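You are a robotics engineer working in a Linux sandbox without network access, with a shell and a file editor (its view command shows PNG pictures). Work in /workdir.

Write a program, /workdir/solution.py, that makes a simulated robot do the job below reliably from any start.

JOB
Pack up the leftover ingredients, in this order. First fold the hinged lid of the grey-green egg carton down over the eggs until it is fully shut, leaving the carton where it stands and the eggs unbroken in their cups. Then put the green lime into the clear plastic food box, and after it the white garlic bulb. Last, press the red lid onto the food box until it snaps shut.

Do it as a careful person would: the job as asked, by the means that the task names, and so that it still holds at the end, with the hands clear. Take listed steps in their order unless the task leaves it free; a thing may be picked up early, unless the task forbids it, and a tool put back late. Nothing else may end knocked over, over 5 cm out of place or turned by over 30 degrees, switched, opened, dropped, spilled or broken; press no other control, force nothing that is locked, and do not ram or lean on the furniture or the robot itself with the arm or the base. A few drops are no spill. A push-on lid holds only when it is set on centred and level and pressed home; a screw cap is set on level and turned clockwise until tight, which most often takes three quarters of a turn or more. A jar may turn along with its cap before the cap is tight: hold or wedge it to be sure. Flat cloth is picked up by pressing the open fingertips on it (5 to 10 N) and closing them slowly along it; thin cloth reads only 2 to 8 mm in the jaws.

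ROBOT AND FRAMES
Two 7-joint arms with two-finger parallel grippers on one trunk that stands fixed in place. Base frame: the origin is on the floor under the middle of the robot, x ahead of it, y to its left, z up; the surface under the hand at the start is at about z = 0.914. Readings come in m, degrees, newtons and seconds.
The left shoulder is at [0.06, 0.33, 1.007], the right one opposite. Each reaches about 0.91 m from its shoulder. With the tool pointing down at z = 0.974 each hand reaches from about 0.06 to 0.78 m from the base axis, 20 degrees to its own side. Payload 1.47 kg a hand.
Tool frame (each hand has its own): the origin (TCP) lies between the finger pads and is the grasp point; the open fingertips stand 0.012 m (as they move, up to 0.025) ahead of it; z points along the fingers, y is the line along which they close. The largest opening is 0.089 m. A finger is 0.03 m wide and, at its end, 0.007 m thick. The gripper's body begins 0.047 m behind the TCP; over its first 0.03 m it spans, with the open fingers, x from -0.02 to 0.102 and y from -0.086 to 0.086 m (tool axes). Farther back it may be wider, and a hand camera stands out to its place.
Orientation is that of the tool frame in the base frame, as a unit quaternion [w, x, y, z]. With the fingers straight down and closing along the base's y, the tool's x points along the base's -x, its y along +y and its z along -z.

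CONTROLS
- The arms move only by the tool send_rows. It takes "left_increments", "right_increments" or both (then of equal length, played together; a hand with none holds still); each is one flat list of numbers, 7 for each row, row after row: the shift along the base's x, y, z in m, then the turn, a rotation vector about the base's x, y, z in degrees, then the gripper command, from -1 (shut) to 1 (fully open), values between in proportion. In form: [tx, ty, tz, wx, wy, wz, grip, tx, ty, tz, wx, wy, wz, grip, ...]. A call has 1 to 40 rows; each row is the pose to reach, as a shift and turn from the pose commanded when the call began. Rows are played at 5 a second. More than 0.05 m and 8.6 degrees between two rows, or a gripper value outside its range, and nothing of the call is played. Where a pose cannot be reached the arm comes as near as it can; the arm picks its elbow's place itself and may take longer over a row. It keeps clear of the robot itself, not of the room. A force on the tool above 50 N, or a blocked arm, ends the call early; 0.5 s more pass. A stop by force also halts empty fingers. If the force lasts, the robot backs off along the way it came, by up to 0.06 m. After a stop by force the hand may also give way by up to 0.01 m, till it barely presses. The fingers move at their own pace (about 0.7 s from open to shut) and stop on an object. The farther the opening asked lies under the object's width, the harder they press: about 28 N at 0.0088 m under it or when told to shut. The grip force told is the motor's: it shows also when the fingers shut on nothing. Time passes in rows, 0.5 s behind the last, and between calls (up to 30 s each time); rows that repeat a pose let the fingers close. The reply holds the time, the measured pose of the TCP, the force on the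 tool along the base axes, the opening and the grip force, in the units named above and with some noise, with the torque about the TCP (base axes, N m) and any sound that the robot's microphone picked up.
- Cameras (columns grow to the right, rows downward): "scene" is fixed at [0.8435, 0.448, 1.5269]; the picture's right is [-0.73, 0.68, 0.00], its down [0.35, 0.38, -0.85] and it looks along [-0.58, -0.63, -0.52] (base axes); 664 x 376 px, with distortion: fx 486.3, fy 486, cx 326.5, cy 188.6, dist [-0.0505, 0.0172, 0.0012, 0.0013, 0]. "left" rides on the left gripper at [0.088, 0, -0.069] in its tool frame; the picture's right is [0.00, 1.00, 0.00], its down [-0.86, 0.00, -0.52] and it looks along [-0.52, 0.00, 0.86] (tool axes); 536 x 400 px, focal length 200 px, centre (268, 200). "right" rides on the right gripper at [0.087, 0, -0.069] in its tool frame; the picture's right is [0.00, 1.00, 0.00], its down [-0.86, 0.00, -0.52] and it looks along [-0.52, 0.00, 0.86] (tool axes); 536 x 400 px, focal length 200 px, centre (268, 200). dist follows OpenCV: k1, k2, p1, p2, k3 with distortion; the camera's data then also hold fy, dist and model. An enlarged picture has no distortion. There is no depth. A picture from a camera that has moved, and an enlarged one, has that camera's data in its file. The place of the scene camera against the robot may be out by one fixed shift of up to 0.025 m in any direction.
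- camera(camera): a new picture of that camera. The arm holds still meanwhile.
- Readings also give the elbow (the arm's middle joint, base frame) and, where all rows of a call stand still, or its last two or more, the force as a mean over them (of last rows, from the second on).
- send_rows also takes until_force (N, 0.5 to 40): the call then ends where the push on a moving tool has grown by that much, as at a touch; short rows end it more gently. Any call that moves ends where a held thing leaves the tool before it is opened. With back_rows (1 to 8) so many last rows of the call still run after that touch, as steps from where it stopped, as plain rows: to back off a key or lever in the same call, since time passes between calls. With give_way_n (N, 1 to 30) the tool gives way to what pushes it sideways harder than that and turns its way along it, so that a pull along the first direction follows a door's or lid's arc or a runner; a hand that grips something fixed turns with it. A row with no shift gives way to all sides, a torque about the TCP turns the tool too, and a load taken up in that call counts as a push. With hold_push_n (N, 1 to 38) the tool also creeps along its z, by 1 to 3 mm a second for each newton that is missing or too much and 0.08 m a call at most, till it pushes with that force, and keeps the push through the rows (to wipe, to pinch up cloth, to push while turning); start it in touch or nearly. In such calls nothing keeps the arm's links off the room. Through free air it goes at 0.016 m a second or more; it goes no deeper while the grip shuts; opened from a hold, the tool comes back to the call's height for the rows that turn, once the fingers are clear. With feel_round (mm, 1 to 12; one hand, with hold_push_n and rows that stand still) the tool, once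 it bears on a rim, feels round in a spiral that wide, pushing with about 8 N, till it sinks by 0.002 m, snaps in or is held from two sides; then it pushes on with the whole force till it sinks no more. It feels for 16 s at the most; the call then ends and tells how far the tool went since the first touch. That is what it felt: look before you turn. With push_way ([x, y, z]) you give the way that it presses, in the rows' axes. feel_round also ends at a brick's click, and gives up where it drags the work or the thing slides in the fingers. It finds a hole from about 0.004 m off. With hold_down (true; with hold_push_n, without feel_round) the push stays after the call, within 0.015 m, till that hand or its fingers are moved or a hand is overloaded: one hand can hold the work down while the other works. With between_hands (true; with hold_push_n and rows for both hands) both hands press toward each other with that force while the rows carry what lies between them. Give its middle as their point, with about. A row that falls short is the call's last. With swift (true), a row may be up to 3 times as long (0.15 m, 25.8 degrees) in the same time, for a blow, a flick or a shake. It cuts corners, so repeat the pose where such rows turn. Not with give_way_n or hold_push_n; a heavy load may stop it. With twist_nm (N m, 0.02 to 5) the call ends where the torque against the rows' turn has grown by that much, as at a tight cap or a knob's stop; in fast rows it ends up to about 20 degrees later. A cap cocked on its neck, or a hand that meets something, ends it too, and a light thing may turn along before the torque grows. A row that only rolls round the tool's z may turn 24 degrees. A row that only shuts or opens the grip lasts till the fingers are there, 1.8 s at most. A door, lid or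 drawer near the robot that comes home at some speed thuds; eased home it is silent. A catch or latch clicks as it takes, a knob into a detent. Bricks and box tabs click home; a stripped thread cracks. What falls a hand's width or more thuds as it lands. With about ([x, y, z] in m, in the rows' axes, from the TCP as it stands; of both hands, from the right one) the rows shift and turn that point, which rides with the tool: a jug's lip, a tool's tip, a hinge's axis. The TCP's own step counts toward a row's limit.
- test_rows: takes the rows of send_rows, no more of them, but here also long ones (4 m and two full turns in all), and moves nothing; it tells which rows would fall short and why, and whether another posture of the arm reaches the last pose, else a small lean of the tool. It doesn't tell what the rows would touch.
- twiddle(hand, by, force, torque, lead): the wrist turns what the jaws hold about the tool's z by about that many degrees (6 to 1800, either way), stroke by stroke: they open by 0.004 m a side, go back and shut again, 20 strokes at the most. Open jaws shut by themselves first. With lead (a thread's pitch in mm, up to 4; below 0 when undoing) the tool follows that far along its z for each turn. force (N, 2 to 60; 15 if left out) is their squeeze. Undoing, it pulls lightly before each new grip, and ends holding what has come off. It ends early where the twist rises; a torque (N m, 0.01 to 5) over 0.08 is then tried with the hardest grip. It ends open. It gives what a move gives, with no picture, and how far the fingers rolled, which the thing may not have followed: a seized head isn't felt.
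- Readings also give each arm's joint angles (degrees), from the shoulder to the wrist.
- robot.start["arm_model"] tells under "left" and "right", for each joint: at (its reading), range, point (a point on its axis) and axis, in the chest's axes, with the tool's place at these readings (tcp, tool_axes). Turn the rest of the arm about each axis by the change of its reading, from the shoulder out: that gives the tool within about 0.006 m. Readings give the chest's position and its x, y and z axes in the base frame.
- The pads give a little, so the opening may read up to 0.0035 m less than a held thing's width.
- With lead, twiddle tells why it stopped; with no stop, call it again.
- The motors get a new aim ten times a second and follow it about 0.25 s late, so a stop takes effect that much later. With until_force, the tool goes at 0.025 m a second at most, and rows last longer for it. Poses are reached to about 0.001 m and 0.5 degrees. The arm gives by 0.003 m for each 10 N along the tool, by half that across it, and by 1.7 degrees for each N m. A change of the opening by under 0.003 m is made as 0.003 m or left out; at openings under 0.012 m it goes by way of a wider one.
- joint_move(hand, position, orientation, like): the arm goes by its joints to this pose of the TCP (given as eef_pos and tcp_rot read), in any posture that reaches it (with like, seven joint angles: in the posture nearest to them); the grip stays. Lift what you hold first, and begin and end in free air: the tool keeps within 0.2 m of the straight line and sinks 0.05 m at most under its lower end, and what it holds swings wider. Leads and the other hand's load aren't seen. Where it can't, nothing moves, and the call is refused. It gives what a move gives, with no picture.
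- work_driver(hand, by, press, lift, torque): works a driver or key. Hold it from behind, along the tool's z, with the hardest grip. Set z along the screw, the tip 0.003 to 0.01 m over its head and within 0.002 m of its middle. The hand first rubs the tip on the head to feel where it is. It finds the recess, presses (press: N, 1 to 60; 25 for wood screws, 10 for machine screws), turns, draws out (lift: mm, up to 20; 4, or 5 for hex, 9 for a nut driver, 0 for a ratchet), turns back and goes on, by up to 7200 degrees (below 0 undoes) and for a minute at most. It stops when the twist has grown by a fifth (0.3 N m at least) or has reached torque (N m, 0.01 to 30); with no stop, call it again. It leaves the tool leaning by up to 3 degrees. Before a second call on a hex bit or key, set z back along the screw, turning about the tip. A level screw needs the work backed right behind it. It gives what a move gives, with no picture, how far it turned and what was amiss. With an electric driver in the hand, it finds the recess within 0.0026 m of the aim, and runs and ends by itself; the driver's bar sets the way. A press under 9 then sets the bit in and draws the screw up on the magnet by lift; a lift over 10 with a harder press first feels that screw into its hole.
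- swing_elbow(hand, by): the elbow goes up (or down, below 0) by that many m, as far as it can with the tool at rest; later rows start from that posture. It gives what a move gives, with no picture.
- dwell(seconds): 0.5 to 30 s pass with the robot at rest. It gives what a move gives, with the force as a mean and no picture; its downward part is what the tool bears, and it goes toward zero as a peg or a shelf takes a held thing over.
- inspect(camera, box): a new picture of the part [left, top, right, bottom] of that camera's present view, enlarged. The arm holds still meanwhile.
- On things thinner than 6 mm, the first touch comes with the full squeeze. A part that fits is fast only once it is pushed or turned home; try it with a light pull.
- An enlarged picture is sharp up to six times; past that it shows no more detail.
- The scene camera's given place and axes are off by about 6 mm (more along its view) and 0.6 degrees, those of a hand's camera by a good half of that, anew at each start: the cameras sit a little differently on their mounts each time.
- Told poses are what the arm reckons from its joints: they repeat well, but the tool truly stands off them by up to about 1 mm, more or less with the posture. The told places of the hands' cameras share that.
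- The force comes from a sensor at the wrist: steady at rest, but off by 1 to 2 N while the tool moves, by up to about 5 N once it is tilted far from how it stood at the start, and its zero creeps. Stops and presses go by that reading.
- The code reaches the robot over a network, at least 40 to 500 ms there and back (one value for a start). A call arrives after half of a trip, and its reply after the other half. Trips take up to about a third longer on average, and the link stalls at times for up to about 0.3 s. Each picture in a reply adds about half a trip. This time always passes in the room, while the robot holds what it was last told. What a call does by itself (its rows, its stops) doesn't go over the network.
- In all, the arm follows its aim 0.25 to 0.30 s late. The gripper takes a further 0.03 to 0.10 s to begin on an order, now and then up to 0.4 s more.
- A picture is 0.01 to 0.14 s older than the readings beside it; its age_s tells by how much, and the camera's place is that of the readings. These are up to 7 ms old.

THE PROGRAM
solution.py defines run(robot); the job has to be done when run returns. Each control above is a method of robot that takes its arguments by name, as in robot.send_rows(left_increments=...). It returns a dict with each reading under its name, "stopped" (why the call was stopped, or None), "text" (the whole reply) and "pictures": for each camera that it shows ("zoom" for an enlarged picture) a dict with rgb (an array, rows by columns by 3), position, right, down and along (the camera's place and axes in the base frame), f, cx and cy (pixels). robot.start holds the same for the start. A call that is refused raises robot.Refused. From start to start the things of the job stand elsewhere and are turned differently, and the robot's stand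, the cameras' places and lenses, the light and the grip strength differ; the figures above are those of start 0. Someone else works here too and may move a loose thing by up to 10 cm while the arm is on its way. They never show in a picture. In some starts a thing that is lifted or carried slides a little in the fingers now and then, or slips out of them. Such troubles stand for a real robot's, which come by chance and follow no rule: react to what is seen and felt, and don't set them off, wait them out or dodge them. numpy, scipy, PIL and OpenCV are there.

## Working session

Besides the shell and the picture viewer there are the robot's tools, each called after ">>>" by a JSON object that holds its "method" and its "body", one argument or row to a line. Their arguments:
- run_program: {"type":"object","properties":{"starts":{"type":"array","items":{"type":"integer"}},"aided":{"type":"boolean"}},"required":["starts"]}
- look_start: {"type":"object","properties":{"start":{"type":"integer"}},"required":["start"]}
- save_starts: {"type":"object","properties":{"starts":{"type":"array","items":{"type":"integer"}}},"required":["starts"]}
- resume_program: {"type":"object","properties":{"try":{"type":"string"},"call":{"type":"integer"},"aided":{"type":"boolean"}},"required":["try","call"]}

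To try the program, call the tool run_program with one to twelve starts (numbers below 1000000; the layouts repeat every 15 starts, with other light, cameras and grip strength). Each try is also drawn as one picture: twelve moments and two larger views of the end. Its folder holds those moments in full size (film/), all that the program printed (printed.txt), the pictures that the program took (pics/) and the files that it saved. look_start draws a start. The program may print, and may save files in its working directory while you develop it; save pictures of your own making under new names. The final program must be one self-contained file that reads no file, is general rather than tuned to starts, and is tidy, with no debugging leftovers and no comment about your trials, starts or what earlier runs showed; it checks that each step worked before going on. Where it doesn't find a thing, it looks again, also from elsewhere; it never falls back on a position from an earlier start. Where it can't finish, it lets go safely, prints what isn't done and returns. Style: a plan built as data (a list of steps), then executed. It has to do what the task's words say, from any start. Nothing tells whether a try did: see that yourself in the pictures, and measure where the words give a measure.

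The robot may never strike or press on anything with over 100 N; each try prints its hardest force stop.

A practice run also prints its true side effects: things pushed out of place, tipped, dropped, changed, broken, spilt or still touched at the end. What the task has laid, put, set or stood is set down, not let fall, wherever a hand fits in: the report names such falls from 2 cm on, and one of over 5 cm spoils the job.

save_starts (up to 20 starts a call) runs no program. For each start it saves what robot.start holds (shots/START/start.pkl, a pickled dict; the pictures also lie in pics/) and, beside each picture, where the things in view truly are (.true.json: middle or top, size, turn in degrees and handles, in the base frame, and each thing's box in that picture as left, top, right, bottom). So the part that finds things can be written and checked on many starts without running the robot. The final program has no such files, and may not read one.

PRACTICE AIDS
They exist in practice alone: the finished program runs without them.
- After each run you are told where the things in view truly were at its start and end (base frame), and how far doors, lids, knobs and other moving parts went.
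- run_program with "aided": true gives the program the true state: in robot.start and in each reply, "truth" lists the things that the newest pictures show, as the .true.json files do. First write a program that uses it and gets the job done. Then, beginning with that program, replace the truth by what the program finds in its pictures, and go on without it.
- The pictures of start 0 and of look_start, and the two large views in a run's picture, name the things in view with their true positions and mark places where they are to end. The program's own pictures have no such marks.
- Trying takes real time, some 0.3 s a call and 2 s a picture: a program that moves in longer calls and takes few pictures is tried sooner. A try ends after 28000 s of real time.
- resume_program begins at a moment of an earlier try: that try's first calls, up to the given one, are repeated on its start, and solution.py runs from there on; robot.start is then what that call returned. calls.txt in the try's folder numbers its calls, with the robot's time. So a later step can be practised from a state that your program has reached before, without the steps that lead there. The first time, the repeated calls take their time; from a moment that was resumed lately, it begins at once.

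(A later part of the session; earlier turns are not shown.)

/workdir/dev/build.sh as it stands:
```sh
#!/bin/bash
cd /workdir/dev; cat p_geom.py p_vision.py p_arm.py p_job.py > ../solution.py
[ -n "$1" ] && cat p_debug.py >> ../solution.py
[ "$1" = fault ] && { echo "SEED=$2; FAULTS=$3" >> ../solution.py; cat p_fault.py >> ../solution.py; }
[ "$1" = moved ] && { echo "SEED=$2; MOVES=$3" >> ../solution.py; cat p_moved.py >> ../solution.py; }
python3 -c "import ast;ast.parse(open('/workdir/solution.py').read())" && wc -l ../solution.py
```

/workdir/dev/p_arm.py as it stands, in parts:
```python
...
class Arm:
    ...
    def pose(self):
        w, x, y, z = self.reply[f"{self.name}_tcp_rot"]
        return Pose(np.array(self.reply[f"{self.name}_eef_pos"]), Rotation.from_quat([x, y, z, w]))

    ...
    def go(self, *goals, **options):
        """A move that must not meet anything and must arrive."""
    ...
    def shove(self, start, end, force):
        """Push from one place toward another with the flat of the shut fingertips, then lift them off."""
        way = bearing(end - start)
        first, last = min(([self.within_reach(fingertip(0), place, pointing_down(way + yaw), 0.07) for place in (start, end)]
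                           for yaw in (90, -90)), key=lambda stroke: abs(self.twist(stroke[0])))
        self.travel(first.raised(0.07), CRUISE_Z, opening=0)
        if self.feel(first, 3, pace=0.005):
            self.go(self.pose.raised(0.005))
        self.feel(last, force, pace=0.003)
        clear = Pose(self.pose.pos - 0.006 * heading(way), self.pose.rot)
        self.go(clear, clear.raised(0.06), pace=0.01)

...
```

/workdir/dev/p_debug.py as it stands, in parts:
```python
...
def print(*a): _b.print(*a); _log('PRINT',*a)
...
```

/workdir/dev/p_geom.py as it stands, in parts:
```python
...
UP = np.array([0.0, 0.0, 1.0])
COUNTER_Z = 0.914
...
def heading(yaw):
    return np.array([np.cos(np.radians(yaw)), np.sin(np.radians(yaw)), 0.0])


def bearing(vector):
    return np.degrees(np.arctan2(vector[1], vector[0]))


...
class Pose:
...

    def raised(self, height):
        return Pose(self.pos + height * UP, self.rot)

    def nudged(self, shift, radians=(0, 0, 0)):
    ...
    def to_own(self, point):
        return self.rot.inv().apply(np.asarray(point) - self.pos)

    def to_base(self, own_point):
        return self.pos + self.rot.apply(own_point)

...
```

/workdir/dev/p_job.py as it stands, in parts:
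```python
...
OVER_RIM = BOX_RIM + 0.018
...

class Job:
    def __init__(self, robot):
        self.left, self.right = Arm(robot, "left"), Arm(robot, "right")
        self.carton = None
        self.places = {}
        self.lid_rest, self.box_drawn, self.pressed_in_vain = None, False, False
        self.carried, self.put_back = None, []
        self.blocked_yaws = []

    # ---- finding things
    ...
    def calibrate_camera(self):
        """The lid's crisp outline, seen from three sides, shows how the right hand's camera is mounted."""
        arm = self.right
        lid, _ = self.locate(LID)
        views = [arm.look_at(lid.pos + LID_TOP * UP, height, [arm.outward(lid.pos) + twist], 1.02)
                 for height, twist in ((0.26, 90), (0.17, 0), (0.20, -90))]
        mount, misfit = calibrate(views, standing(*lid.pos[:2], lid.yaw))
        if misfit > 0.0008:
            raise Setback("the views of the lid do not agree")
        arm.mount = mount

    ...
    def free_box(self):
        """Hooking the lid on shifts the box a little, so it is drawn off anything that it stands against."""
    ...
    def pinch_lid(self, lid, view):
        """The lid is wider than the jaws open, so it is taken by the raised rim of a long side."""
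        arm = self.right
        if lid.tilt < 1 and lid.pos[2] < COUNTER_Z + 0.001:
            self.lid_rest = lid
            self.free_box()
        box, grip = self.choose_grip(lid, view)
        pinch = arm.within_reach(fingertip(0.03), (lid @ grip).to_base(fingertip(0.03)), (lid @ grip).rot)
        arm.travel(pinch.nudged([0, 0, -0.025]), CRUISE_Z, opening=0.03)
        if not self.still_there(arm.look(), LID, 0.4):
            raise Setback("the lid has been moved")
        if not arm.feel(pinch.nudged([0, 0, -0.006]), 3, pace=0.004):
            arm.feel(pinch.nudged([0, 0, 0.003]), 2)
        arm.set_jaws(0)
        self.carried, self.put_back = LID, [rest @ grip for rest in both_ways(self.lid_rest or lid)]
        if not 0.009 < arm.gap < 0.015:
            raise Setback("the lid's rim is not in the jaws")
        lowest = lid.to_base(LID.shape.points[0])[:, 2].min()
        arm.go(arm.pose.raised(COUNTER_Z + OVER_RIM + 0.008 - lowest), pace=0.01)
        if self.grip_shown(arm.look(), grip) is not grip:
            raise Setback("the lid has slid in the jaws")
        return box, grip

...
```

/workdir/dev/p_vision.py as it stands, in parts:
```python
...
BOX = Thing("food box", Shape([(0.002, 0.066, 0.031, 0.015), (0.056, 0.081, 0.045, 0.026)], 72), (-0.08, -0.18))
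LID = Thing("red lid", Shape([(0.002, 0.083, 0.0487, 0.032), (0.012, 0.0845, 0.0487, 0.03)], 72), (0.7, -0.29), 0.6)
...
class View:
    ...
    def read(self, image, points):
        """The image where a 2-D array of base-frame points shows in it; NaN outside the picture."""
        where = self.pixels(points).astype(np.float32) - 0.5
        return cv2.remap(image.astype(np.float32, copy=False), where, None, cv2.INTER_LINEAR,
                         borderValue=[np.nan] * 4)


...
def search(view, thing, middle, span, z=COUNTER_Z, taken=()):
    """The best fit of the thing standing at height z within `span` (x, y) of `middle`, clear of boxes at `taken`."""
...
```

>>> {"method": "run_program", "body": {
  "starts": [80,81,82,83,84,85,86,87,88,90,93,94],
  "aided": true
}}

```text
start 80: the program ran to its end; ended at 355 s after 196 calls; force stops 0; side effects: none; picture: runs/025_start80/film.png
truly, at the start (base frame, m): egg box lid middle [0.543, 0.18, 1.007], turned to 75.0 degrees (shut 0.0, open 150.0); lime middle [0.579, -0.311, 0.937], turned -87.0 degrees; food box middle [0.61, -0.065, 0.944], turned -84.0 degrees; garlic bulb middle [0.398, -0.222, 0.94], turned 97.0 degrees; egg middle [0.455, 0.18, 0.947], turned 180.0 degrees; egg middle [0.505, 0.18, 0.947], turned 180.0 degrees; egg middle [0.455, 0.231, 0.947], turned 180.0 degrees; egg box middle [0.48, 0.18, 0.931], turned -90.0 degrees; egg middle [0.505, 0.231, 0.947], turned 180.0 degrees; lid middle [0.37, -0.064, 0.922], turned -90.0 degrees
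truly, at the end (base frame, m): egg box lid middle [0.48, 0.18, 0.973], turned to -0.0 degrees (shut 0.0, open 150.0); food box middle [0.613, -0.064, 0.944], turned -84.0 degrees; lid middle [0.613, -0.064, 0.973], turned -84.0 degrees; egg box middle [0.48, 0.18, 0.931], turned -90.0 degrees; burner cap middle [0.87, -0.198, 0.929], turned -90.0 degrees; big wooden board middle [0.957, 0.099, 0.96], turned -90.0 degrees
truly, parts that move: egg box lid turns from 0 (shut) to 150 (open) degrees: 75 at the start, -0 to 75 on the way, -0 at the end
fold the egg carton shut: the egg carton has been moved
put the lime into the food box: the lime has been moved
put the lime into the food box: the food box has been moved
put the garlic bulb into the food box: the garlic bulb has been moved
put the garlic bulb into the food box: the food box has been moved
press the red lid onto the food box: the lid has been moved
press the red lid onto the food box: the food box has been moved
press the red lid onto the food box: the food box has been moved
All done.

start 81: the program ran to its end; ended at 336 s after 198 calls; force stops 0; side effects: none; picture: runs/025_start81/film.png
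truly, at the start (base frame, m): egg box lid middle [0.593, 0.13, 1.007], turned to 75.0 degrees (shut 0.0, open 150.0); lime middle [0.538, -0.449, 0.937], turned -105.0 degrees; food box middle [0.61, -0.205, 0.944], turned -133.0 degrees; garlic bulb middle [0.714, -0.377, 0.94], turned 63.0 degrees; lid middle [0.42, -0.185, 0.922], turned -90.0 degrees; egg middle [0.505, 0.18, 0.947], turned 180.0 degrees; egg middle [0.555, 0.18, 0.947], turned 180.0 degrees
truly, at the end (base frame, m): egg box lid middle [0.53, 0.13, 0.973], turned to -0.0 degrees (shut 0.0, open 150.0); food box middle [0.602, -0.204, 0.944], turned -133.0 degrees; lid middle [0.602, -0.204, 0.973], turned -133.0 degrees; egg box middle [0.53, 0.13, 0.931], turned -90.0 degrees
truly, parts that move: egg box lid turns from 0 (shut) to 150 (open) degrees: 75 at the start, -0 to 75 on the way, -0 at the end
fold the egg carton shut: the egg carton has been moved
put the lime into the food box: the lime has been moved
put the lime into the food box: the food box has been moved
put the garlic bulb into the food box: the garlic bulb has been moved
put the garlic bulb into the food box: the food box has been moved
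press the red lid onto the food box: the lid has been moved
press the red lid onto the food box: the right hand did not get through: it fell short
press the red lid onto the food box: the food box has been moved
All done.

start 82: the program ran to its end; ended at 392 s after 204 calls; force stops 0; side effects: none; picture: runs/025_start82/film.png
truly, at the start (base frame, m): egg box lid middle [0.543, 0.23, 1.007], turned to 75.0 degrees (shut 0.0, open 150.0); lime middle [0.404, -0.388, 0.937], turned -118.0 degrees; food box middle [0.62, -0.135, 0.944], turned 29.0 degrees; garlic bulb middle [0.551, -0.341, 0.94], turned -153.0 degrees; lid middle [0.37, -0.196, 0.922], turned -90.0 degrees; egg middle [0.455, 0.28, 0.947], turned 180.0 degrees; egg middle [0.505, 0.28, 0.947], turned 180.0 degrees; egg middle [0.455, 0.23, 0.947], turned 180.0 degrees; egg middle [0.505, 0.23, 0.947], turned 180.0 degrees; egg box middle [0.48, 0.23, 0.931], turned -90.0 degrees
truly, at the end (base frame, m): egg box lid middle [0.48, 0.23, 0.973], turned to -0.0 degrees (shut 0.0, open 150.0); food box middle [0.614, -0.133, 0.944], turned 29.0 degrees; lid middle [0.614, -0.133, 0.973], turned -151.0 degrees; burner cap middle [0.87, -0.148, 0.929], turned -90.0 degrees; egg box middle [0.48, 0.23, 0.931], turned -90.0 degrees; wok side grate middle [1.007, -0.147, 0.927], turned -90.0 degrees; oval serving platter middle [0.932, 0.164, 0.996], turned -97.0 degrees
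truly, parts that move: egg box lid turns from 0 (shut) to 150 (open) degrees: 75 at the start, -0 to 75 on the way, -0 at the end
fold the egg carton shut: the egg carton has been moved
put the lime into the food box: the lime has been moved
put the lime into the food box: the food box has been moved
put the garlic bulb into the food box: the garlic bulb has been moved
put the garlic bulb into the food box: the food box has been moved
press the red lid onto the food box: the lid has been moved
press the red lid onto the food box: the food box has been moved
press the red lid onto the food box: the lid did not slip over the rim
press the red lid onto the food box: the food box has been moved
All done.

start 83: the program ran to its end; ended at 432 s after 224 calls; force stops 0; side effects: none; picture: runs/025_start83/film.png
truly, at the start (base frame, m): egg box lid middle [0.543, 0.23, 1.007], turned to 75.0 degrees (shut 0.0, open 150.0); lime middle [0.665, -0.019, 0.937], turned 66.0 degrees; food box middle [0.523, 0.036, 0.944], turned 82.0 degrees; garlic bulb middle [0.51, -0.151, 0.94], turned -15.0 degrees; lid middle [0.37, 0.0, 0.922], turned -90.0 degrees; egg middle [0.455, 0.23, 0.947], turned 180.0 degrees; egg middle [0.455, 0.28, 0.947], turned 180.0 degrees; egg middle [0.505, 0.23, 0.947], turned 180.0 degrees; egg box middle [0.48, 0.23, 0.931], turned -90.0 degrees; egg middle [0.505, 0.28, 0.947], turned 180.0 degrees
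truly, at the end (base frame, m): egg box lid middle [0.48, 0.23, 0.973], turned to -0.0 degrees (shut 0.0, open 150.0); food box middle [0.527, 0.028, 0.944], turned 81.0 degrees; lid middle [0.527, 0.028, 0.973], turned -99.0 degrees; egg box middle [0.48, 0.23, 0.931], turned -90.0 degrees; burner cap middle [0.87, -0.148, 0.929], turned -90.0 degrees
truly, parts that move: egg box lid turns from 0 (shut) to 150 (open) degrees: 75 at the start, -0 to 75 on the way, -0 at the end
fold the egg carton shut: the egg carton has been moved
put the lime into the food box: the lime has been moved
put the lime into the food box: the food box has been moved
put the garlic bulb into the food box: the garlic bulb has been moved
put the garlic bulb into the food box: the food box has been moved
press the red lid onto the food box: the lid has been moved
press the red lid onto the food box: the food box has been moved
press the red lid onto the food box: the lid has slid in the jaws
press the red lid onto the food box: the food box has been moved
All done.

start 84: the program ran to its end; ended at 382 s after 196 calls; force stops 0; side effects: none; picture: runs/025_start84/film.png
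truly, at the start (base frame, m): egg box lid middle [0.493, 0.13, 1.007], turned to 75.0 degrees (shut 0.0, open 150.0); lime middle [0.489, -0.462, 0.937], turned -105.0 degrees; food box middle [0.388, -0.051, 0.944], turned 1.0 degrees; garlic bulb middle [0.497, -0.146, 0.94], turned -84.0 degrees; egg middle [0.405, 0.13, 0.947], turned 180.0 degrees; egg middle [0.405, 0.18, 0.947], turned 180.0 degrees; egg middle [0.455, 0.13, 0.947], turned 180.0 degrees; egg middle [0.455, 0.18, 0.947], turned 180.0 degrees; egg box middle [0.43, 0.13, 0.931], turned -90.0 degrees; lid middle [0.239, -0.15, 0.922], turned -90.0 degrees
truly, at the end (base frame, m): egg box lid middle [0.43, 0.13, 0.973], turned to -0.0 degrees (shut 0.0, open 150.0); food box middle [0.385, -0.047, 0.944], turned 0.0 degrees; lid middle [0.385, -0.047, 0.973], turned -179.0 degrees; egg box middle [0.43, 0.13, 0.931], turned -90.0 degrees
truly, parts that move: egg box lid turns from 0 (shut) to 150 (open) degrees: 75 at the start, -0 to 75 on the way, -0 at the end
fold the egg carton shut: the egg carton has been moved
put the lime into the food box: the lime has been moved
put the lime into the food box: the food box has been moved
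put the garlic bulb into the food box: the garlic bulb has been moved
put the garlic bulb into the food box: the food box has been moved
press the red lid onto the food box: the lid has been moved
press the red lid onto the food box: the food box has been moved
press the red lid onto the food box: the food box has been moved
All done.

start 85: the program ran to its end; ended at 370 s after 201 calls; force stops 0; side effects: none; picture: runs/025_start85/film.png
truly, at the start (base frame, m): egg box lid middle [0.543, 0.23, 1.007], turned to 75.0 degrees (shut 0.0, open 150.0); lime middle [0.45, -0.232, 0.937], turned 35.0 degrees; food box middle [0.6, -0.102, 0.944], turned 168.0 degrees; garlic bulb middle [0.658, -0.304, 0.94], turned -35.0 degrees; lid middle [0.315, -0.05, 0.922], turned -90.0 degrees; egg middle [0.455, 0.23, 0.947], turned 180.0 degrees; egg middle [0.455, 0.28, 0.947], turned 180.0 degrees; egg middle [0.505, 0.23, 0.947], turned 180.0 degrees; egg box middle [0.48, 0.23, 0.931], turned -90.0 degrees; egg middle [0.505, 0.28, 0.947], turned 180.0 degrees
truly, at the end (base frame, m): egg box lid middle [0.48, 0.23, 0.973], turned to -0.0 degrees (shut 0.0, open 150.0); food box middle [0.599, -0.099, 0.944], turned 169.0 degrees; lid middle [0.599, -0.099, 0.973], turned 169.0 degrees; burner cap middle [0.87, -0.148, 0.929], turned -90.0 degrees; egg box middle [0.48, 0.23, 0.931], turned -90.0 degrees; wok side grate middle [1.007, -0.147, 0.927], turned -90.0 degrees
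truly, parts that move: egg box lid turns from 0 (shut) to 150 (open) degrees: 75 at the start, -0 to 75 on the way, -0 at the end
fold the egg carton shut: the egg carton has been moved
put the lime into the food box: the lime has been moved
put the lime into the food box: the food box has been moved
put the garlic bulb into the food box: the garlic bulb has been moved
put the garlic bulb into the food box: the food box has been moved
press the red lid onto the food box: the lid has been moved
press the red lid onto the food box: the food box has been moved
press the red lid onto the food box: the food box has been moved
All done.

start 86: the program ran to its end; ended at 352 s after 197 calls; force stops 0; side effects: none; picture: runs/025_start86/film.png
truly, at the start (base frame, m): egg box lid middle [0.493, 0.23, 1.007], turned to 75.0 degrees (shut 0.0, open 150.0); lime middle [0.564, -0.374, 0.937], turned 148.0 degrees; food box middle [0.548, -0.133, 0.944], turned 156.0 degrees; garlic bulb middle [0.546, -0.277, 0.94], turned -11.0 degrees; egg middle [0.405, 0.23, 0.947], turned 180.0 degrees; egg middle [0.455, 0.23, 0.947], turned 180.0 degrees; egg box middle [0.43, 0.23, 0.931], turned -90.0 degrees; egg middle [0.405, 0.28, 0.947], turned 180.0 degrees; egg middle [0.455, 0.28, 0.947], turned 180.0 degrees; lid middle [0.32, -0.152, 0.922], turned -90.0 degrees
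truly, at the end (base frame, m): egg box lid middle [0.43, 0.23, 0.973], turned to -0.0 degrees (shut 0.0, open 150.0); food box middle [0.546, -0.126, 0.944], turned 156.0 degrees; lid middle [0.546, -0.126, 0.973], turned 156.0 degrees; burner cap middle [0.82, -0.148, 0.929], turned -90.0 degrees; egg box middle [0.43, 0.23, 0.931], turned -90.0 degrees
truly, parts that move: egg box lid turns from 0 (shut) to 150 (open) degrees: 75 at the start, -0 to 75 on the way, -0 at the end
fold the egg carton shut: the egg carton has been moved
put the lime into the food box: the lime has been moved
put the lime into the food box: the food box has been moved
put the garlic bulb into the food box: the garlic bulb has been moved
put the garlic bulb into the food box: the food box has been moved
press the red lid onto the food box: the lid has been moved
press the red lid onto the food box: the food box has been moved
press the red lid onto the food box: the food box has been moved
All done.

start 87: the program ran to its end; ended at 366 s after 195 calls; force stops 0; side effects: none; picture: runs/025_start87/film.png
truly, at the start (base frame, m): egg box lid middle [0.593, 0.18, 1.007], turned to 75.0 degrees (shut 0.0, open 150.0); lime middle [0.659, -0.251, 0.937], turned -20.0 degrees; food box middle [0.594, -0.068, 0.944], turned -19.0 degrees; garlic bulb middle [0.683, -0.39, 0.94], turned 25.0 degrees; lid middle [0.42, -0.225, 0.922], turned -90.0 degrees; egg middle [0.505, 0.18, 0.947], turned 180.0 degrees; egg middle [0.505, 0.23, 0.947], turned 180.0 degrees; egg middle [0.555, 0.18, 0.947], turned 180.0 degrees; egg box middle [0.53, 0.18, 0.931], turned -90.0 degrees; egg middle [0.555, 0.23, 0.947], turned 180.0 degrees
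truly, at the end (base frame, m): egg box lid middle [0.53, 0.18, 0.973], turned to -0.0 degrees (shut 0.0, open 150.0); food box middle [0.598, -0.065, 0.944], turned -19.0 degrees; lid middle [0.598, -0.065, 0.973], turned 161.0 degrees; egg box middle [0.53, 0.18, 0.931], turned -90.0 degrees; burner cap middle [0.92, -0.198, 0.929], turned -90.0 degrees
truly, parts that move: egg box lid turns from 0 (shut) to 150 (open) degrees: 75 at the start, -0 to 75 on the way, -0 at the end
fold the egg carton shut: the egg carton has been moved
put the lime into the food box: the lime has been moved
put the lime into the food box: the food box has been moved
put the garlic bulb into the food box: the garlic bulb has been moved
put the garlic bulb into the food box: the food box has been moved
press the red lid onto the food box: the lid has been moved
press the red lid onto the food box: the food box has been moved
press the red lid onto the food box: the food box has been moved
All done.

start 88: the program ran to its end; ended at 376 s after 205 calls; force stops 0; side effects: none; picture: runs/025_start88/film.png
truly, at the start (base frame, m): egg box lid middle [0.543, 0.13, 1.007], turned to 75.0 degrees (shut 0.0, open 150.0); lime middle [0.608, -0.281, 0.937], turned 97.0 degrees; food box middle [0.527, -0.141, 0.944], turned -115.0 degrees; garlic bulb middle [0.63, -0.455, 0.94], turned 118.0 degrees; egg middle [0.455, 0.13, 0.947], turned 180.0 degrees; egg middle [0.455, 0.18, 0.947], turned 180.0 degrees; egg middle [0.505, 0.13, 0.947], turned 180.0 degrees; egg box middle [0.48, 0.13, 0.931], turned -90.0 degrees; egg middle [0.505, 0.18, 0.947], turned 180.0 degrees; lid middle [0.37, -0.293, 0.922], turned -90.0 degrees
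truly, at the end (base frame, m): egg box lid middle [0.48, 0.13, 0.973], turned to -0.0 degrees (shut 0.0, open 150.0); food box middle [0.521, -0.14, 0.944], turned -115.0 degrees; lid middle [0.521, -0.14, 0.973], turned -115.0 degrees; egg box middle [0.48, 0.13, 0.931], turned -90.0 degrees; burner cap middle [0.87, -0.248, 0.929], turned -90.0 degrees
truly, parts that move: egg box lid turns from 0 (shut) to 150 (open) degrees: 75 at the start, -0 to 75 on the way, -0 at the end
fold the egg carton shut: the egg carton has been moved
put the lime into the food box: the lime has been moved
put the lime into the food box: the food box has been moved
put the garlic bulb into the food box: the garlic bulb has been moved
put the garlic bulb into the food box: the food box has been moved
press the red lid onto the food box: the lid has been moved
press the red lid onto the food box: the food box has been moved
press the red lid onto the food box: the food box has been moved
All done.

start 90: the program ran to its end; ended at 361 s after 201 calls; force stops 0; side effects: none; picture: runs/025_start90/film.png
truly, at the start (base frame, m): egg box lid middle [0.493, 0.13, 1.007], turned to 75.0 degrees (shut 0.0, open 150.0); lime middle [0.513, -0.328, 0.937], turned 107.0 degrees; food box middle [0.541, -0.059, 0.944], turned -68.0 degrees; garlic bulb middle [0.594, -0.337, 0.94], turned 65.0 degrees; egg middle [0.405, 0.13, 0.947], turned 180.0 degrees; egg middle [0.455, 0.13, 0.947], turned 180.0 degrees; egg middle [0.405, 0.181, 0.947], turned 180.0 degrees; egg box middle [0.43, 0.13, 0.931], turned -90.0 degrees; egg middle [0.455, 0.181, 0.947], turned 180.0 degrees; lid middle [0.32, -0.09, 0.922], turned -90.0 degrees
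truly, at the end (base frame, m): egg box lid middle [0.43, 0.13, 0.973], turned to -0.0 degrees (shut 0.0, open 150.0); food box middle [0.548, -0.058, 0.944], turned -68.0 degrees; lid middle [0.548, -0.058, 0.973], turned 111.0 degrees; egg box middle [0.43, 0.13, 0.931], turned -90.0 degrees; burner cap middle [0.82, -0.248, 0.929], turned -90.0 degrees; oval serving platter middle [0.882, 0.064, 0.996], turned -97.0 degrees; big wooden board middle [0.907, 0.049, 0.96], turned -90.0 degrees
truly, parts that move: egg box lid turns from 0 (shut) to 150 (open) degrees: 75 at the start, -0 to 75 on the way, -0 at the end
fold the egg carton shut: the egg carton has been moved
put the lime into the food box: the lime has been moved
put the lime into the food box: the food box has been moved
put the garlic bulb into the food box: the garlic bulb has been moved
put the garlic bulb into the food box: the food box has been moved
press the red lid onto the food box: the lid has been moved
press the red lid onto the food box: the food box has been moved
press the red lid onto the food box: the food box has been moved
All done.

start 93: the program ran to its end; ended at 612 s after 323 calls; force stops 0; side effects: none; picture: runs/025_start93/film.png
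truly, at the start (base frame, m): egg box lid middle [0.593, 0.13, 1.007], turned to 75.0 degrees (shut 0.0, open 150.0); lime middle [0.635, -0.381, 0.937], turned -85.0 degrees; food box middle [0.629, -0.1, 0.944], turned -177.0 degrees; garlic bulb middle [0.667, -0.485, 0.94], turned -143.0 degrees; lid middle [0.42, -0.092, 0.922], turned -90.0 degrees; egg middle [0.505, 0.18, 0.947], turned 180.0 degrees
truly, at the end (base frame, m): egg box lid middle [0.53, 0.13, 0.973], turned to -0.0 degrees (shut 0.0, open 150.0); food box middle [0.634, -0.074, 0.944], turned -175.0 degrees; lid middle [0.634, -0.074, 0.973], turned -175.0 degrees; egg box middle [0.53, 0.13, 0.931], turned -90.0 degrees; burner cap middle [0.92, -0.248, 0.929], turned -90.0 degrees; oval serving platter middle [0.982, 0.064, 0.996], turned -97.0 degrees; big wooden board middle [1.008, 0.049, 0.96], turned -90.0 degrees
truly, parts that move: egg box lid turns from 0 (shut) to 150 (open) degrees: 75 at the start, -0 to 75 on the way, -0 at the end
fold the egg carton shut: the egg carton has been moved
put the lime into the food box: the lime has been moved
put the lime into the food box: the food box has been moved
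put the garlic bulb into the food box: the garlic bulb has been moved
put the garlic bulb into the food box: the food box has been moved
press the red lid onto the food box: the lid has been moved
press the red lid onto the food box: the food box has been moved
press the red lid onto the food box: the right hand did not get through: stopped in row 8 (right hand): the held thing left the tool; the commanded pose is now the measured one
press the red lid onto the food box: the lid leaned on the box
press the red lid onto the food box: the lid did not slip over the rim
press the red lid onto the food box: the lid did not slip over the rim
press the red lid onto the food box: the right hand did not get through: stopped in row 9 (right hand): the held thing left the tool; the commanded pose is now the measured one
press the red lid onto the food box: the lid did not slip over the rim
press the red lid onto the food box: the food box has been moved
All done.

start 94: the program ran to its end; ended at 347 s after 195 calls; force stops 0; side effects: none; picture: runs/025_start94/film.png
truly, at the start (base frame, m): egg box lid middle [0.493, 0.18, 1.007], turned to 75.0 degrees (shut 0.0, open 150.0); lime middle [0.559, -0.238, 0.937], turned 152.0 degrees; food box middle [0.532, 0.002, 0.944], turned 178.0 degrees; garlic bulb middle [0.505, -0.377, 0.94], turned 62.0 degrees; lid middle [0.357, -0.1, 0.922], turned -90.0 degrees; egg middle [0.405, 0.18, 0.947], turned 180.0 degrees; egg middle [0.405, 0.23, 0.947], turned 180.0 degrees; egg middle [0.455, 0.18, 0.947], turned 180.0 degrees; egg box middle [0.43, 0.18, 0.931], turned -90.0 degrees; egg middle [0.455, 0.23, 0.947], turned 180.0 degrees
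truly, at the end (base frame, m): egg box lid middle [0.43, 0.18, 0.973], turned to -0.0 degrees (shut 0.0, open 150.0); food box middle [0.533, 0.007, 0.944], turned 178.0 degrees; lid middle [0.533, 0.007, 0.973], turned 178.0 degrees; egg box middle [0.43, 0.18, 0.931], turned -90.0 degrees; burner cap middle [0.82, -0.198, 0.929], turned -90.0 degrees; oval serving platter middle [0.882, 0.114, 0.996], turned -97.0 degrees; big wooden board middle [0.908, 0.099, 0.96], turned -90.0 degrees
truly, parts that move: egg box lid turns from 0 (shut) to 150 (open) degrees: 75 at the start, -0 to 75 on the way, -0 at the end
fold the egg carton shut: the egg carton has been moved
put the lime into the food box: the lime has been moved
put the lime into the food box: the food box has been moved
put the garlic bulb into the food box: the garlic bulb has been moved
put the garlic bulb into the food box: the food box has been moved
press the red lid onto the food box: the lid has been moved
press the red lid onto the food box: the food box has been moved
press the red lid onto the food box: the food box has been moved
All done.
```

```bash
cd /workdir; grep -E "feel.* 1\.0[01].* t|PRINT|still_there food|grip|left the|recognise food|truth (food|lid)|calibrate|MOVED" runs/025_start93/log.txt | awk '$1>170 || /calibrate/' | cut -c1-175; echo == 82;  grep -E "feel.* 1\.0[01].* t|PRINT|still_there food|grip|left the|recognise food|truth (food|lid)" runs/025_start82/log.txt | awk '$1>140' | head -24| cut -c1-175
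```

```text
 32    71 calibrate  -> [[-0.0001 -0.0021  0.0017  0.0041 -0.0074 -0.0004] 0.0001]
180   363 PRINT press the red lid onto the food box: the lid leaned on the box
183   365       truth lid [0.491, -0.137, 0.922] -105.0 0
189   373 recognise food box -> 0.91 (0.6316 -0.1003 0.9140 y2.9 t0.0)
189   373 choose_grip  -> [(0.6316 -0.1003 0.9140 y2.9 t0.0) (0.0000 -0.0423 0.0381 y-0.0 t0.0)]
196   383       truth food box [0.637, -0.098, 0.944] -179.0 0
196   383       truth lid [0.491, -0.137, 1.007] -105.0 0
196   383 grip_shown 0.76 d [ 0.4189  0.2964 -0.3927] rot [ 0.7  0.7 -0.2] -> (0.0000 -0.0423 0.0381 y-0.0 t0.0)
198   386       truth lid [0.632, -0.1, 1.025] -177.0 21
198   386 grip_shown 0.77 d [ 0.6523  1.1004 -0.8774] rot [ 0.6  0.8 -0. ] -> (0.0000 -0.0423 0.0381 y-0.0 t0.0)
198   386 still_there food box 0.40 (0.6381 -0.0985 0.9140 y1.5 t0.0) was (0.6316 -0.1003 0.9140 y2.9 t0.0) -> True
201   393 feel left 0.0005 at (0.6343 -0.1523 1.0074 y2.9 t20.2) -> False
203   398 feel left 0.0081 at (0.6338 -0.1373 1.0100 y2.7 t0.8) -> True
203   398 PRINT press the red lid onto the food box: the lid did not slip over the rim
210   416       truth food box [0.634, -0.093, 0.944] -176.0 0
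210   416       truth lid [0.491, -0.137, 0.922] -106.0 0
216   423 recognise food box -> 0.83 (0.6344 -0.0929 0.9140 y3.9 t0.0)
216   423 choose_grip  -> [(0.6344 -0.0929 0.9140 y3.9 t0.0) (0.0000 -0.0423 0.0381 y-0.0 t0.0)]
223   434       truth food box [0.638, -0.093, 0.944] -176.0 0
223   434       truth lid [0.491, -0.137, 1.007] -106.0 0
223   434 grip_shown 0.74 d [ 0.1017  0.1858 -0.4658] rot [ 0.5  0.9 -0.3] -> (0.0000 -0.0423 0.0381 y-0.0 t0.0)
225   437       truth lid [0.633, -0.092, 1.024] -176.0 20
225   437 grip_shown 0.76 d [ 0.1119  1.5058 -1.5237] rot [0.6 0.9 0.1] -> (0.0000 -0.0423 0.0381 y-0.0 t0.0)
225   437 still_there food box 0.38 (0.6392 -0.0922 0.9140 y3.5 t0.0) was (0.6344 -0.0929 0.9140 y3.9 t0.0) -> True
228   443 feel left 0.0007 at (0.6379 -0.1453 1.0069 y4.2 t20.1) -> False
230   448 feel left 0.0092 at (0.6367 -0.1298 1.0105 y3.8 t0.6) -> True
230   448 PRINT press the red lid onto the food box: the lid did not slip over the rim
237   466       truth food box [0.634, -0.086, 0.944] -175.0 0
237   466       truth lid [0.491, -0.137, 0.922] -106.0 0
243   474 recognise food box -> 0.83 (0.6348 -0.0860 0.9140 y4.8 t0.0)
243   474 choose_grip  -> [(0.6348 -0.0860 0.9140 y4.8 t0.0) (0.0000 -0.0423 0.0381 y-0.0 t0.0)]
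249   484     ! right [0.5328, -0.1485, 1.0375] [10.9, 5.2, 10.5, 99.4, -0.9, 75.3, -51.7] 1.2941 ['stopped in row 9 (right hand): the held thing left the tool; the commanded 
249   484 PRINT press the red lid onto the food box: the right hand did not get through: stopped in row 9 (right hand): the held thing left the tool; the commanded pose is now
252   488       truth food box [0.634, -0.085, 0.944] -176.0 0
252   488       truth lid [0.503, -0.132, 0.922] -93.0 0
258   495 recognise food box -> 0.83 (0.6353 -0.0855 0.9140 y4.3 t0.0)
258   495 choose_grip  -> [(0.6353 -0.0855 0.9140 y4.3 t0.0) (-0.0200 -0.0423 0.0381 y-0.0 t0.0)]
265   506       truth food box [0.64, -0.083, 0.944] -177.0 0
265   506       truth lid [0.502, -0.133, 1.007] -93.0 0
265   506 grip_shown 0.78 d [ 0.1866  0.159  -0.1562] rot [0.5 0.4 0.2] -> (-0.0200 -0.0423 0.0381 y-0.0 t0.0)
267   509       truth lid [0.635, -0.085, 1.025] -176.0 20
267   509 grip_shown 0.79 d [ 0.9812  1.1838 -1.2843] rot [0.7 0.9 0.3] -> (-0.0200 -0.0423 0.0381 y-0.0 t0.0)
267   509 still_there food box 0.32 (0.6404 -0.0834 0.9140 y2.6 t0.0) was (0.6353 -0.0855 0.9140 y4.3 t0.0) -> True
270   516 feel left 0.0013 at (0.6191 -0.1384 1.0082 y4.5 t19.8) -> False
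272   521 feel left 0.0082 at (0.6188 -0.1251 1.0090 y4.1 t0.7) -> True
272   521 PRINT press the red lid onto the food box: the lid did not slip over the rim
279   539       truth food box [0.636, -0.079, 0.944] -174.0 0
279   539       truth lid [0.503, -0.133, 0.922] -93.0 0
285   546 recognise food box -> 0.81 (0.6368 -0.0791 0.9140 y5.5 t0.0)
285   546 choose_grip  -> [(0.6368 -0.0791 0.9140 y5.5 t0.0) (0.0000 -0.0423 0.0381 y-0.0 t0.0)]
292   557       truth food box [0.637, -0.079, 0.944] -174.0 0
292   557       truth lid [0.503, -0.133, 1.007] -93.0 0
292   557 grip_shown 0.77 d [0.103  0.2166 0.1736] rot [ 0.3  0.1 -0.2] -> (0.0000 -0.0423 0.0381 y-0.0 t0.0)
294   560       truth lid [0.636, -0.08, 1.025] -174.0 21
294   560 grip_shown 0.78 d [ 0.6191  0.8527 -0.9916] rot [1.6 1.1 0.1] -> (0.0000 -0.0423 0.0381 y-0.0 t0.0)
294   560 still_there food box 0.36 (0.6379 -0.0788 0.9140 y5.2 t0.0) was (0.6368 -0.0791 0.9140 y5.5 t0.0) -> True
297   567 feel left 0.0006 at (0.6418 -0.1305 1.0064 y5.8 t20.5) -> False
299   573 feel left 0.0051 at (0.6403 -0.1165 1.0046 y5.7 t0.3) -> True
304   579       truth food box [0.635, -0.075, 0.944] -174.0 0
304   579       truth lid [0.635, -0.074, 0.975] -175.0 0
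304   579 MOVED press (0.6367 -0.0742 0.9676 y-174.8 t2.9) believed (0.6488 -0.0149 0.9676 y-174.8 t2.9)
306   582 PRINT press the red lid onto the food box: the food box has been moved
314   595 feel left 0.0077 at (0.6366 -0.0742 1.0039 y95.1 t0.1) -> True
323   612       truth food box [0.634, -0.074, 0.944] -175.0 0
323   612       truth lid [0.634, -0.074, 0.973] -175.0 0
323   612 PRINT All done.
== 82
145   282 recognise food box -> 0.83 (0.6162 -0.1359 0.9140 y29.1 t0.0)
145   282 choose_grip  -> [(0.6162 -0.1359 0.9140 y29.1 t0.0) (0.0000 -0.0423 0.0381 y-0.0 t0.0)]
152   296       truth lid [0.368, -0.195, 1.007] -90.0 0
152   296 grip_shown 0.79 d [ 0.6295  1.9164 -0.6552] rot [ 0.9  0.9 -0.1] -> (0.0000 -0.0423 0.0381 y-0.0 t0.0)
154   299       truth lid [0.601, -0.075, 1.024] -150.0 20
154   299 grip_shown 0.72 d [-0.5415  1.8495 -0.0921] rot [ 0.2  1.1 -0.2] -> (0.0000 -0.0423 0.0381 y-0.0 t0.0)
154   299 still_there food box 0.13 (0.5970 -0.0757 0.9140 y30.6 t0.0) was (0.6020 -0.0746 0.9140 y29.1 t0.0) -> False
154   299 PRINT press the red lid onto the food box: the food box has been moved
161   318       truth lid [0.369, -0.197, 0.922] -90.0 0
167   326 recognise food box -> 0.52 (0.6159 -0.1364 0.9140 y29.2 t0.0)
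169   327 recognise food box -> 0.83 (0.6164 -0.1363 0.9140 y29.0 t0.0)
169   327 choose_grip  -> [(0.6164 -0.1363 0.9140 y29.0 t0.0) (0.0000 -0.0423 0.0381 y-0.0 t0.0)]
176   342       truth lid [0.367, -0.196, 1.007] -90.0 0
176   342 grip_shown 0.80 d [ 1.6739  2.2194 -0.5944] rot [1.4 0.9 0.2] -> (0.0000 -0.0423 0.0381 y-0.0 t0.0)
178   345       truth lid [0.616, -0.135, 1.021] -151.0 17
178   345 grip_shown 0.73 d [ 0.6566  0.6278 -3.4682] rot [-2.6  1.  -0.1] -> (-0.0013 -0.0448 0.0395 y0.1 t2.8)
178   345 still_there food box 0.27 (0.6171 -0.1360 0.9140 y27.9 t0.0) was (0.6164 -0.1363 0.9140 y29.0 t0.0) -> True
181   352 feel left 0.0011 at (0.6421 -0.1852 1.0084 y28.7 t22.4) -> False
182   355     ! right [0.6348, -0.1723, 1.0093] [33.2, 26.1, -25.8, 77.8, 14.6, 78.8, -22.4] 1.249 ['stopped in row 12 (right hand): the held thing left the tool; the commande
182   355 PRINT press the red lid onto the food box: the lid did not slip over the rim
185   360       truth food box [0.615, -0.133, 0.944] 29.0 0
185   360       truth lid [0.615, -0.133, 0.975] -151.0 0
190   365 PRINT press the red lid onto the food box: the food box has been moved
196   376 feel left 0.0076 at (0.6139 -0.1328 1.0039 y-61.5 t0.3) -> True
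```

```bash
cd /workdir/dev; python3 - <<'E'
s=open('p_geom.py').read()
s=s.replace('''    def raised(self, height):
        return Pose(self.pos + height * UP, self.rot)
''','''    def shifted(self, shift):
        return Pose(self.pos + shift, self.rot)

    def raised(self, height):
        return self.shifted(height * UP)
''')
open('p_geom.py','w').write(s)
s=open('p_arm.py').read()
s=s.replace("clear = Pose(self.pose.pos - 0.006 * heading(way), self.pose.rot)","clear = self.pose.shifted(-0.006 * heading(way))")
open('p_arm.py','w').write(s)
s=open('p_job.py').read()
s=s.replace('''        arm = self.right
        if lid.tilt < 1 and lid.pos[2] < COUNTER_Z + 0.001:
            self.lid_rest = lid
            self.free_box()
''','''        arm, aside = self.right, np.zeros(3)
        if lid.tilt < 1 and lid.pos[2] < COUNTER_Z + 0.001:
            self.free_box()
            aside = out_from_under(self.places[BOX], lid)
            self.lid_rest = lid.shifted(aside)
''')
s=s.replace('''        arm.go(arm.pose.raised(COUNTER_Z + OVER_RIM + 0.008 - lowest), pace=0.01)
''','''        clear = arm.pose.shifted(aside)
        arm.go(clear.raised(0.01), clear.raised(max(0.01, COUNTER_Z + OVER_RIM + 0.008 - lowest)), pace=0.01)
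''')
s=s.replace('''class Job:
''','''def out_from_under(box, lid):
    """The shift that takes a lid lying beside the box clear of the overhanging rim."""
    outline = box.to_own(lid.to_base(LID.shape.points[0]))[:, :2]
    under = (np.abs(outline) < (BOX.shape.half_length + 0.014, BOX.shape.half_width + 0.014)).all(axis=1)
    return 0.02 * heading(bearing(lid.pos - box.pos)) if under.any() else np.zeros(3)


class Job:
''')
open('p_job.py','w').write(s)
E
./build.sh dbg; sed -n '176,192p' ../runs/025_start93/calls.txt | cut -c1-100
```

```text
1029 ../solution.py
176 343.3 s send_rows
177 347.0 s send_rows
178 353.9 s send_rows
179 360.6 s send_rows
180 362.6 s send_rows
181 363.9 s send_rows
182 365.3 s send_rows
183 365.4 s camera
184 366.6 s send_rows
185 367.9 s send_rows
186 368.0 s camera
187 369.1 s send_rows
188 372.8 s send_rows
189 372.9 s camera
190 374.9 s send_rows
191 375.1 s camera
192 376.9 s send_rows
```

```bash
cd /workdir/dev; cat > t23.py <<'E'
import glob,re,numpy as np
rows=[]
for d in sorted(glob.glob('../runs/01[56]*')+glob.glob('../runs/02*')):
    L=open(d+'/log.txt').read().split('\n')
    for i,l in enumerate(L):
        m=re.search(r'^ *(\d+) +(\d+) set_jaws 0.000 gap (0.01[0-4]\d) at \(\S+ \S+ (\S+) y\S+ t(\S+)\)',l)
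        if not m: continue
        out='ok'; gs=[]; t1=None
        for x in L[i+1:]:
            if 'DROP' in x: out='forced'; break
            if 'held thing left' in x: out='LOST'+re.search(r'row \d+',x)[0]; t1=int(x.split()[1])-int(m[2]); break
            if 'set_jaws' in x: t1=int(x.split()[1])-int(m[2]); break
            g=re.search(r'grip_shown \S+ d \[(.*?)\] rot \[(.*?)\]',x)
            if g: gs.append((np.array(g[1].split(),float).round(1).tolist(),np.array(g[2].split(),float).tolist()))
        rows.append((d[8:],m[1],m[3],m[4],m[5],out,t1,gs))
print(len(rows),sum(r[5]=='ok' for r in rows),sum(r[5]=='forced' for r in rows))
for r in rows:
    if r[5].startswith('LOST') or any(abs(g[1][0])>2 or abs(g[0][2])>2 or abs(g[0][0])>2.5 for g in r[7]): print(*r)
ok=[r for r in rows if r[5]=='ok' and float(r[4])<1]
print(np.percentile([float(r[2]) for r in ok],[0,10,50,90,100]),np.percentile([float(r[3]) for r in ok],[0,10,50,90,100]))
E
python3 t23.py
```

```text
127 89 23
015_start28 70 0.0120 0.9529 0.4 ok 12 [([-0.0, -1.2, -4.0], [-0.5, 0.9, 0.6])]
015_start28 86 0.0120 0.9528 0.3 LOSTrow 4 5 [([0.3, -0.2, -0.7], [0.1, 0.4, -0.1])]
015_start28 103 0.0120 0.9530 0.4 ok 13 [([0.3, -0.6, -3.9], [-2.3, 0.6, 0.2])]
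016_start31 70 0.0122 0.9530 0.2 ok 20 [([0.4, 0.5, -1.2], [0.3, 0.0, 0.2]), ([3.0, 0.3, -4.8], [-2.6, 0.5, 0.1])]
016_start32 70 0.0120 0.9528 0.2 ok 21 [([0.3, -0.0, -1.5], [1.1, 0.6, 0.3]), ([1.7, -0.7, -2.2], [-0.3, 0.7, 0.1])]
016_start33 71 0.0121 0.9520 0.4 LOSTrow 9 3 []
016_start33 83 0.0121 0.9526 0.1 ok 21 [([0.3, 1.5, -1.2], [0.1, 0.4, -0.3]), ([0.2, -0.9, -2.1], [-1.1, 1.0, 0.1])]
016_start35 70 0.0120 0.9524 0.2 LOSTrow 4 9 [([-0.3, -0.1, -0.3], [-1.0, 0.7, -0.9]), ([-0.1, -0.4, 0.4], [-0.6, 0.3, -0.2])]
016_start39 70 0.0121 0.9522 0.2 ok 20 [([-0.8, 0.5, -1.4], [0.3, 0.2, 0.2]), ([-2.7, 0.9, -1.2], [-0.4, 0.9, 0.5])]
016_start40 70 0.0122 0.9526 0.1 ok 21 [([0.6, 0.4, -0.6], [-0.1, 0.5, 0.1]), ([2.4, -0.8, -2.8], [-0.4, 1.3, 1.0])]
016_start42 70 0.0122 0.9524 0.4 ok 22 [([1.0, 0.5, 0.3], [0.8, 0.3, -0.2]), ([2.9, -0.6, 0.1], [1.6, 1.3, 1.0])]
016_start44 70 0.0119 0.9522 0.0 ok 21 [([0.6, 0.2, 0.2], [0.2, 0.4, -0.1]), ([3.8, 0.6, 0.2], [1.8, 0.4, 1.1])]
021_start30 130 0.0120 1.0006 25.7 ok 15 [([-4.2, 0.2, 1.6], [-1.9, -0.2, -0.3])]
021_start46 142 0.0119 0.9519 0.3 LOSTrow 8 21 [([0.1, -0.3, -0.1], [0.1, 0.5, 0.1]), ([-1.2, -1.8, 0.3], [-0.7, 0.5, 0.3])]
021_start46 164 0.0119 1.0035 39.0 ok 24 [([1.2, -0.6, -1.4], [-3.1, 0.2, -0.2]), ([7.2, 0.1, 0.6], [-8.7, -1.8, 0.0])]
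021_start46 188 0.0119 0.9516 0.1 ok 19 [([0.2, -0.2, 0.0], [-0.3, 0.5, -0.0]), ([-3.9, -1.8, 0.1], [-1.2, -1.2, 0.4])]
021_start51 67 0.0122 0.9524 0.4 forced None [([-1.0, 0.7, 0.3], [0.9, 0.1, 0.6]), ([-3.3, 0.5, 0.0], [-0.1, 0.3, 0.3])]
021_start52 100 0.0121 0.9522 0.1 forced None [([-1.2, 1.0, 0.4], [0.2, -0.3, 0.2]), ([0.1, 0.3, -6.2], [-3.7, -1.2, -0.9])]
021_start54 113 0.0121 1.0023 37.2 ok 22 [([-0.6, -0.3, -2.8], [-1.9, 0.9, -0.1]), ([-1.7, -0.4, -2.2], [-3.2, 0.4, 0.7])]
022_start60 117 0.0121 0.9524 0.2 ok 24 [([1.0, -0.8, 0.1], [-0.8, 0.2, -0.0]), ([0.3, -1.1, -4.1], [0.9, 1.8, 0.4])]
022_start60 140 0.0121 0.9936 27.2 ok 26 [([1.6, -1.5, 1.1], [-2.9, 0.0, 0.2]), ([1.2, -2.5, 1.5], [-4.2, 0.8, 0.6])]
022_start60 163 0.0121 0.9929 26.4 ok 19 [([2.3, -1.5, 0.7], [-2.1, 0.4, 0.1]), ([2.0, -1.0, -3.7], [0.3, 1.6, 0.6])]
022_start60 184 0.0121 1.0151 7.3 ok 27 [([-0.1, -0.6, -0.7], [0.4, -0.2, 0.3]), ([-1.1, 2.2, -0.1], [2.4, -1.5, 0.3])]
022_start60 207 0.0121 0.9934 26.8 ok 25 [([2.3, -1.4, 1.0], [-3.6, -0.5, 0.1]), ([1.5, -2.4, 0.8], [-5.0, 0.3, 0.5])]
022_start60 233 0.0121 0.9524 0.2 LOSTrow 9 3 []
022_start61 132 0.0119 0.9523 0.3 LOSTrow 24 24 [([-0.8, -0.4, -1.1], [-0.1, -0.8, 0.1]), ([-0.4, 1.8, -0.3], [-0.0, 0.3, 0.5])]
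022_start61 156 0.0119 0.9526 0.3 LOSTrow 16 6 [([-0.7, -0.5, -0.9], [0.3, -0.4, -0.1])]
022_start61 170 0.0119 0.9815 14.9 ok 13 [([4.7, -0.1, -0.9], [0.8, 2.2, 1.5])]
022_start61 190 0.0119 0.9525 0.1 LOSTrow 13 28 [([-1.5, -0.3, -1.0], [0.1, -0.7, -0.1]), ([-0.6, 1.1, -4.5], [-2.1, -3.1, 0.2])]
022_start63 154 0.0115 1.0159 10.0 ok 14 [([0.9, -1.0, 6.1], [-6.6, -5.1, 1.0])]
022_start65 87 0.0118 1.0159 11.6 ok 17 [([-0.6, 0.3, 0.2], [-2.3, 0.3, 0.2]), ([-0.4, 0.7, 0.7], [-1.0, -0.5, 0.5])]
022_start74 71 0.0120 0.9525 0.3 LOSTrow 11 7 [([1.6, 1.2, -0.8], [0.2, -0.0, -0.2])]
022_start74 91 0.0120 0.9526 0.2 ok 23 [([1.3, 0.4, -0.8], [1.3, 1.3, 0.6]), ([2.6, -0.6, -0.1], [0.8, 0.8, -0.0])]
024_start208 71 0.0121 0.9521 0.3 LOSTrow 10 17 [([0.4, -0.8, -1.2], [-1.0, 0.1, -0.2]), ([0.2, 0.7, -2.1], [-0.6, 0.6, -0.3])]
025_start82 174 0.0119 0.9525 0.1 LOSTrow 12 16 [([1.7, 2.2, -0.6], [1.4, 0.9, 0.2]), ([0.7, 0.6, -3.5], [-2.6, 1.0, -0.1])]
025_start84 164 0.0119 0.9522 0.2 ok 20 [([-1.5, 0.2, -1.0], [1.2, 0.1, 0.2]), ([-2.9, 1.3, -1.1], [-0.4, 0.6, 0.4])]
025_start87 142 0.0120 0.9527 0.3 LOSTrow 13 10 [([1.0, -0.4, -0.5], [0.5, 0.2, -0.3]), ([2.1, -0.1, -5.1], [-4.0, 0.7, 0.1])]
025_start93 164 0.0120 0.9529 0.2 LOSTrow 8 5 [([0.7, 0.3, 0.2], [0.8, 0.1, -0.2])]
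025_start93 248 0.0120 0.9526 0.1 LOSTrow 9 3 []
025_start94 140 0.0120 0.9524 0.3 LOSTrow 15 13 [([-0.6, -0.3, -0.3], [1.0, 0.4, 0.5]), ([0.7, -0.6, -4.9], [-1.2, 0.9, 1.2])]
[0.0118 0.0119 0.012  0.0121 0.0122] [0.9516 0.9519 0.9523 0.9528 0.9533]
```

```bash
cd /workdir/dev; ./build.sh fault 5 "['lime','garlic bulb','lid']; SCATTER=0"
```

```text
1059 ../solution.py
```

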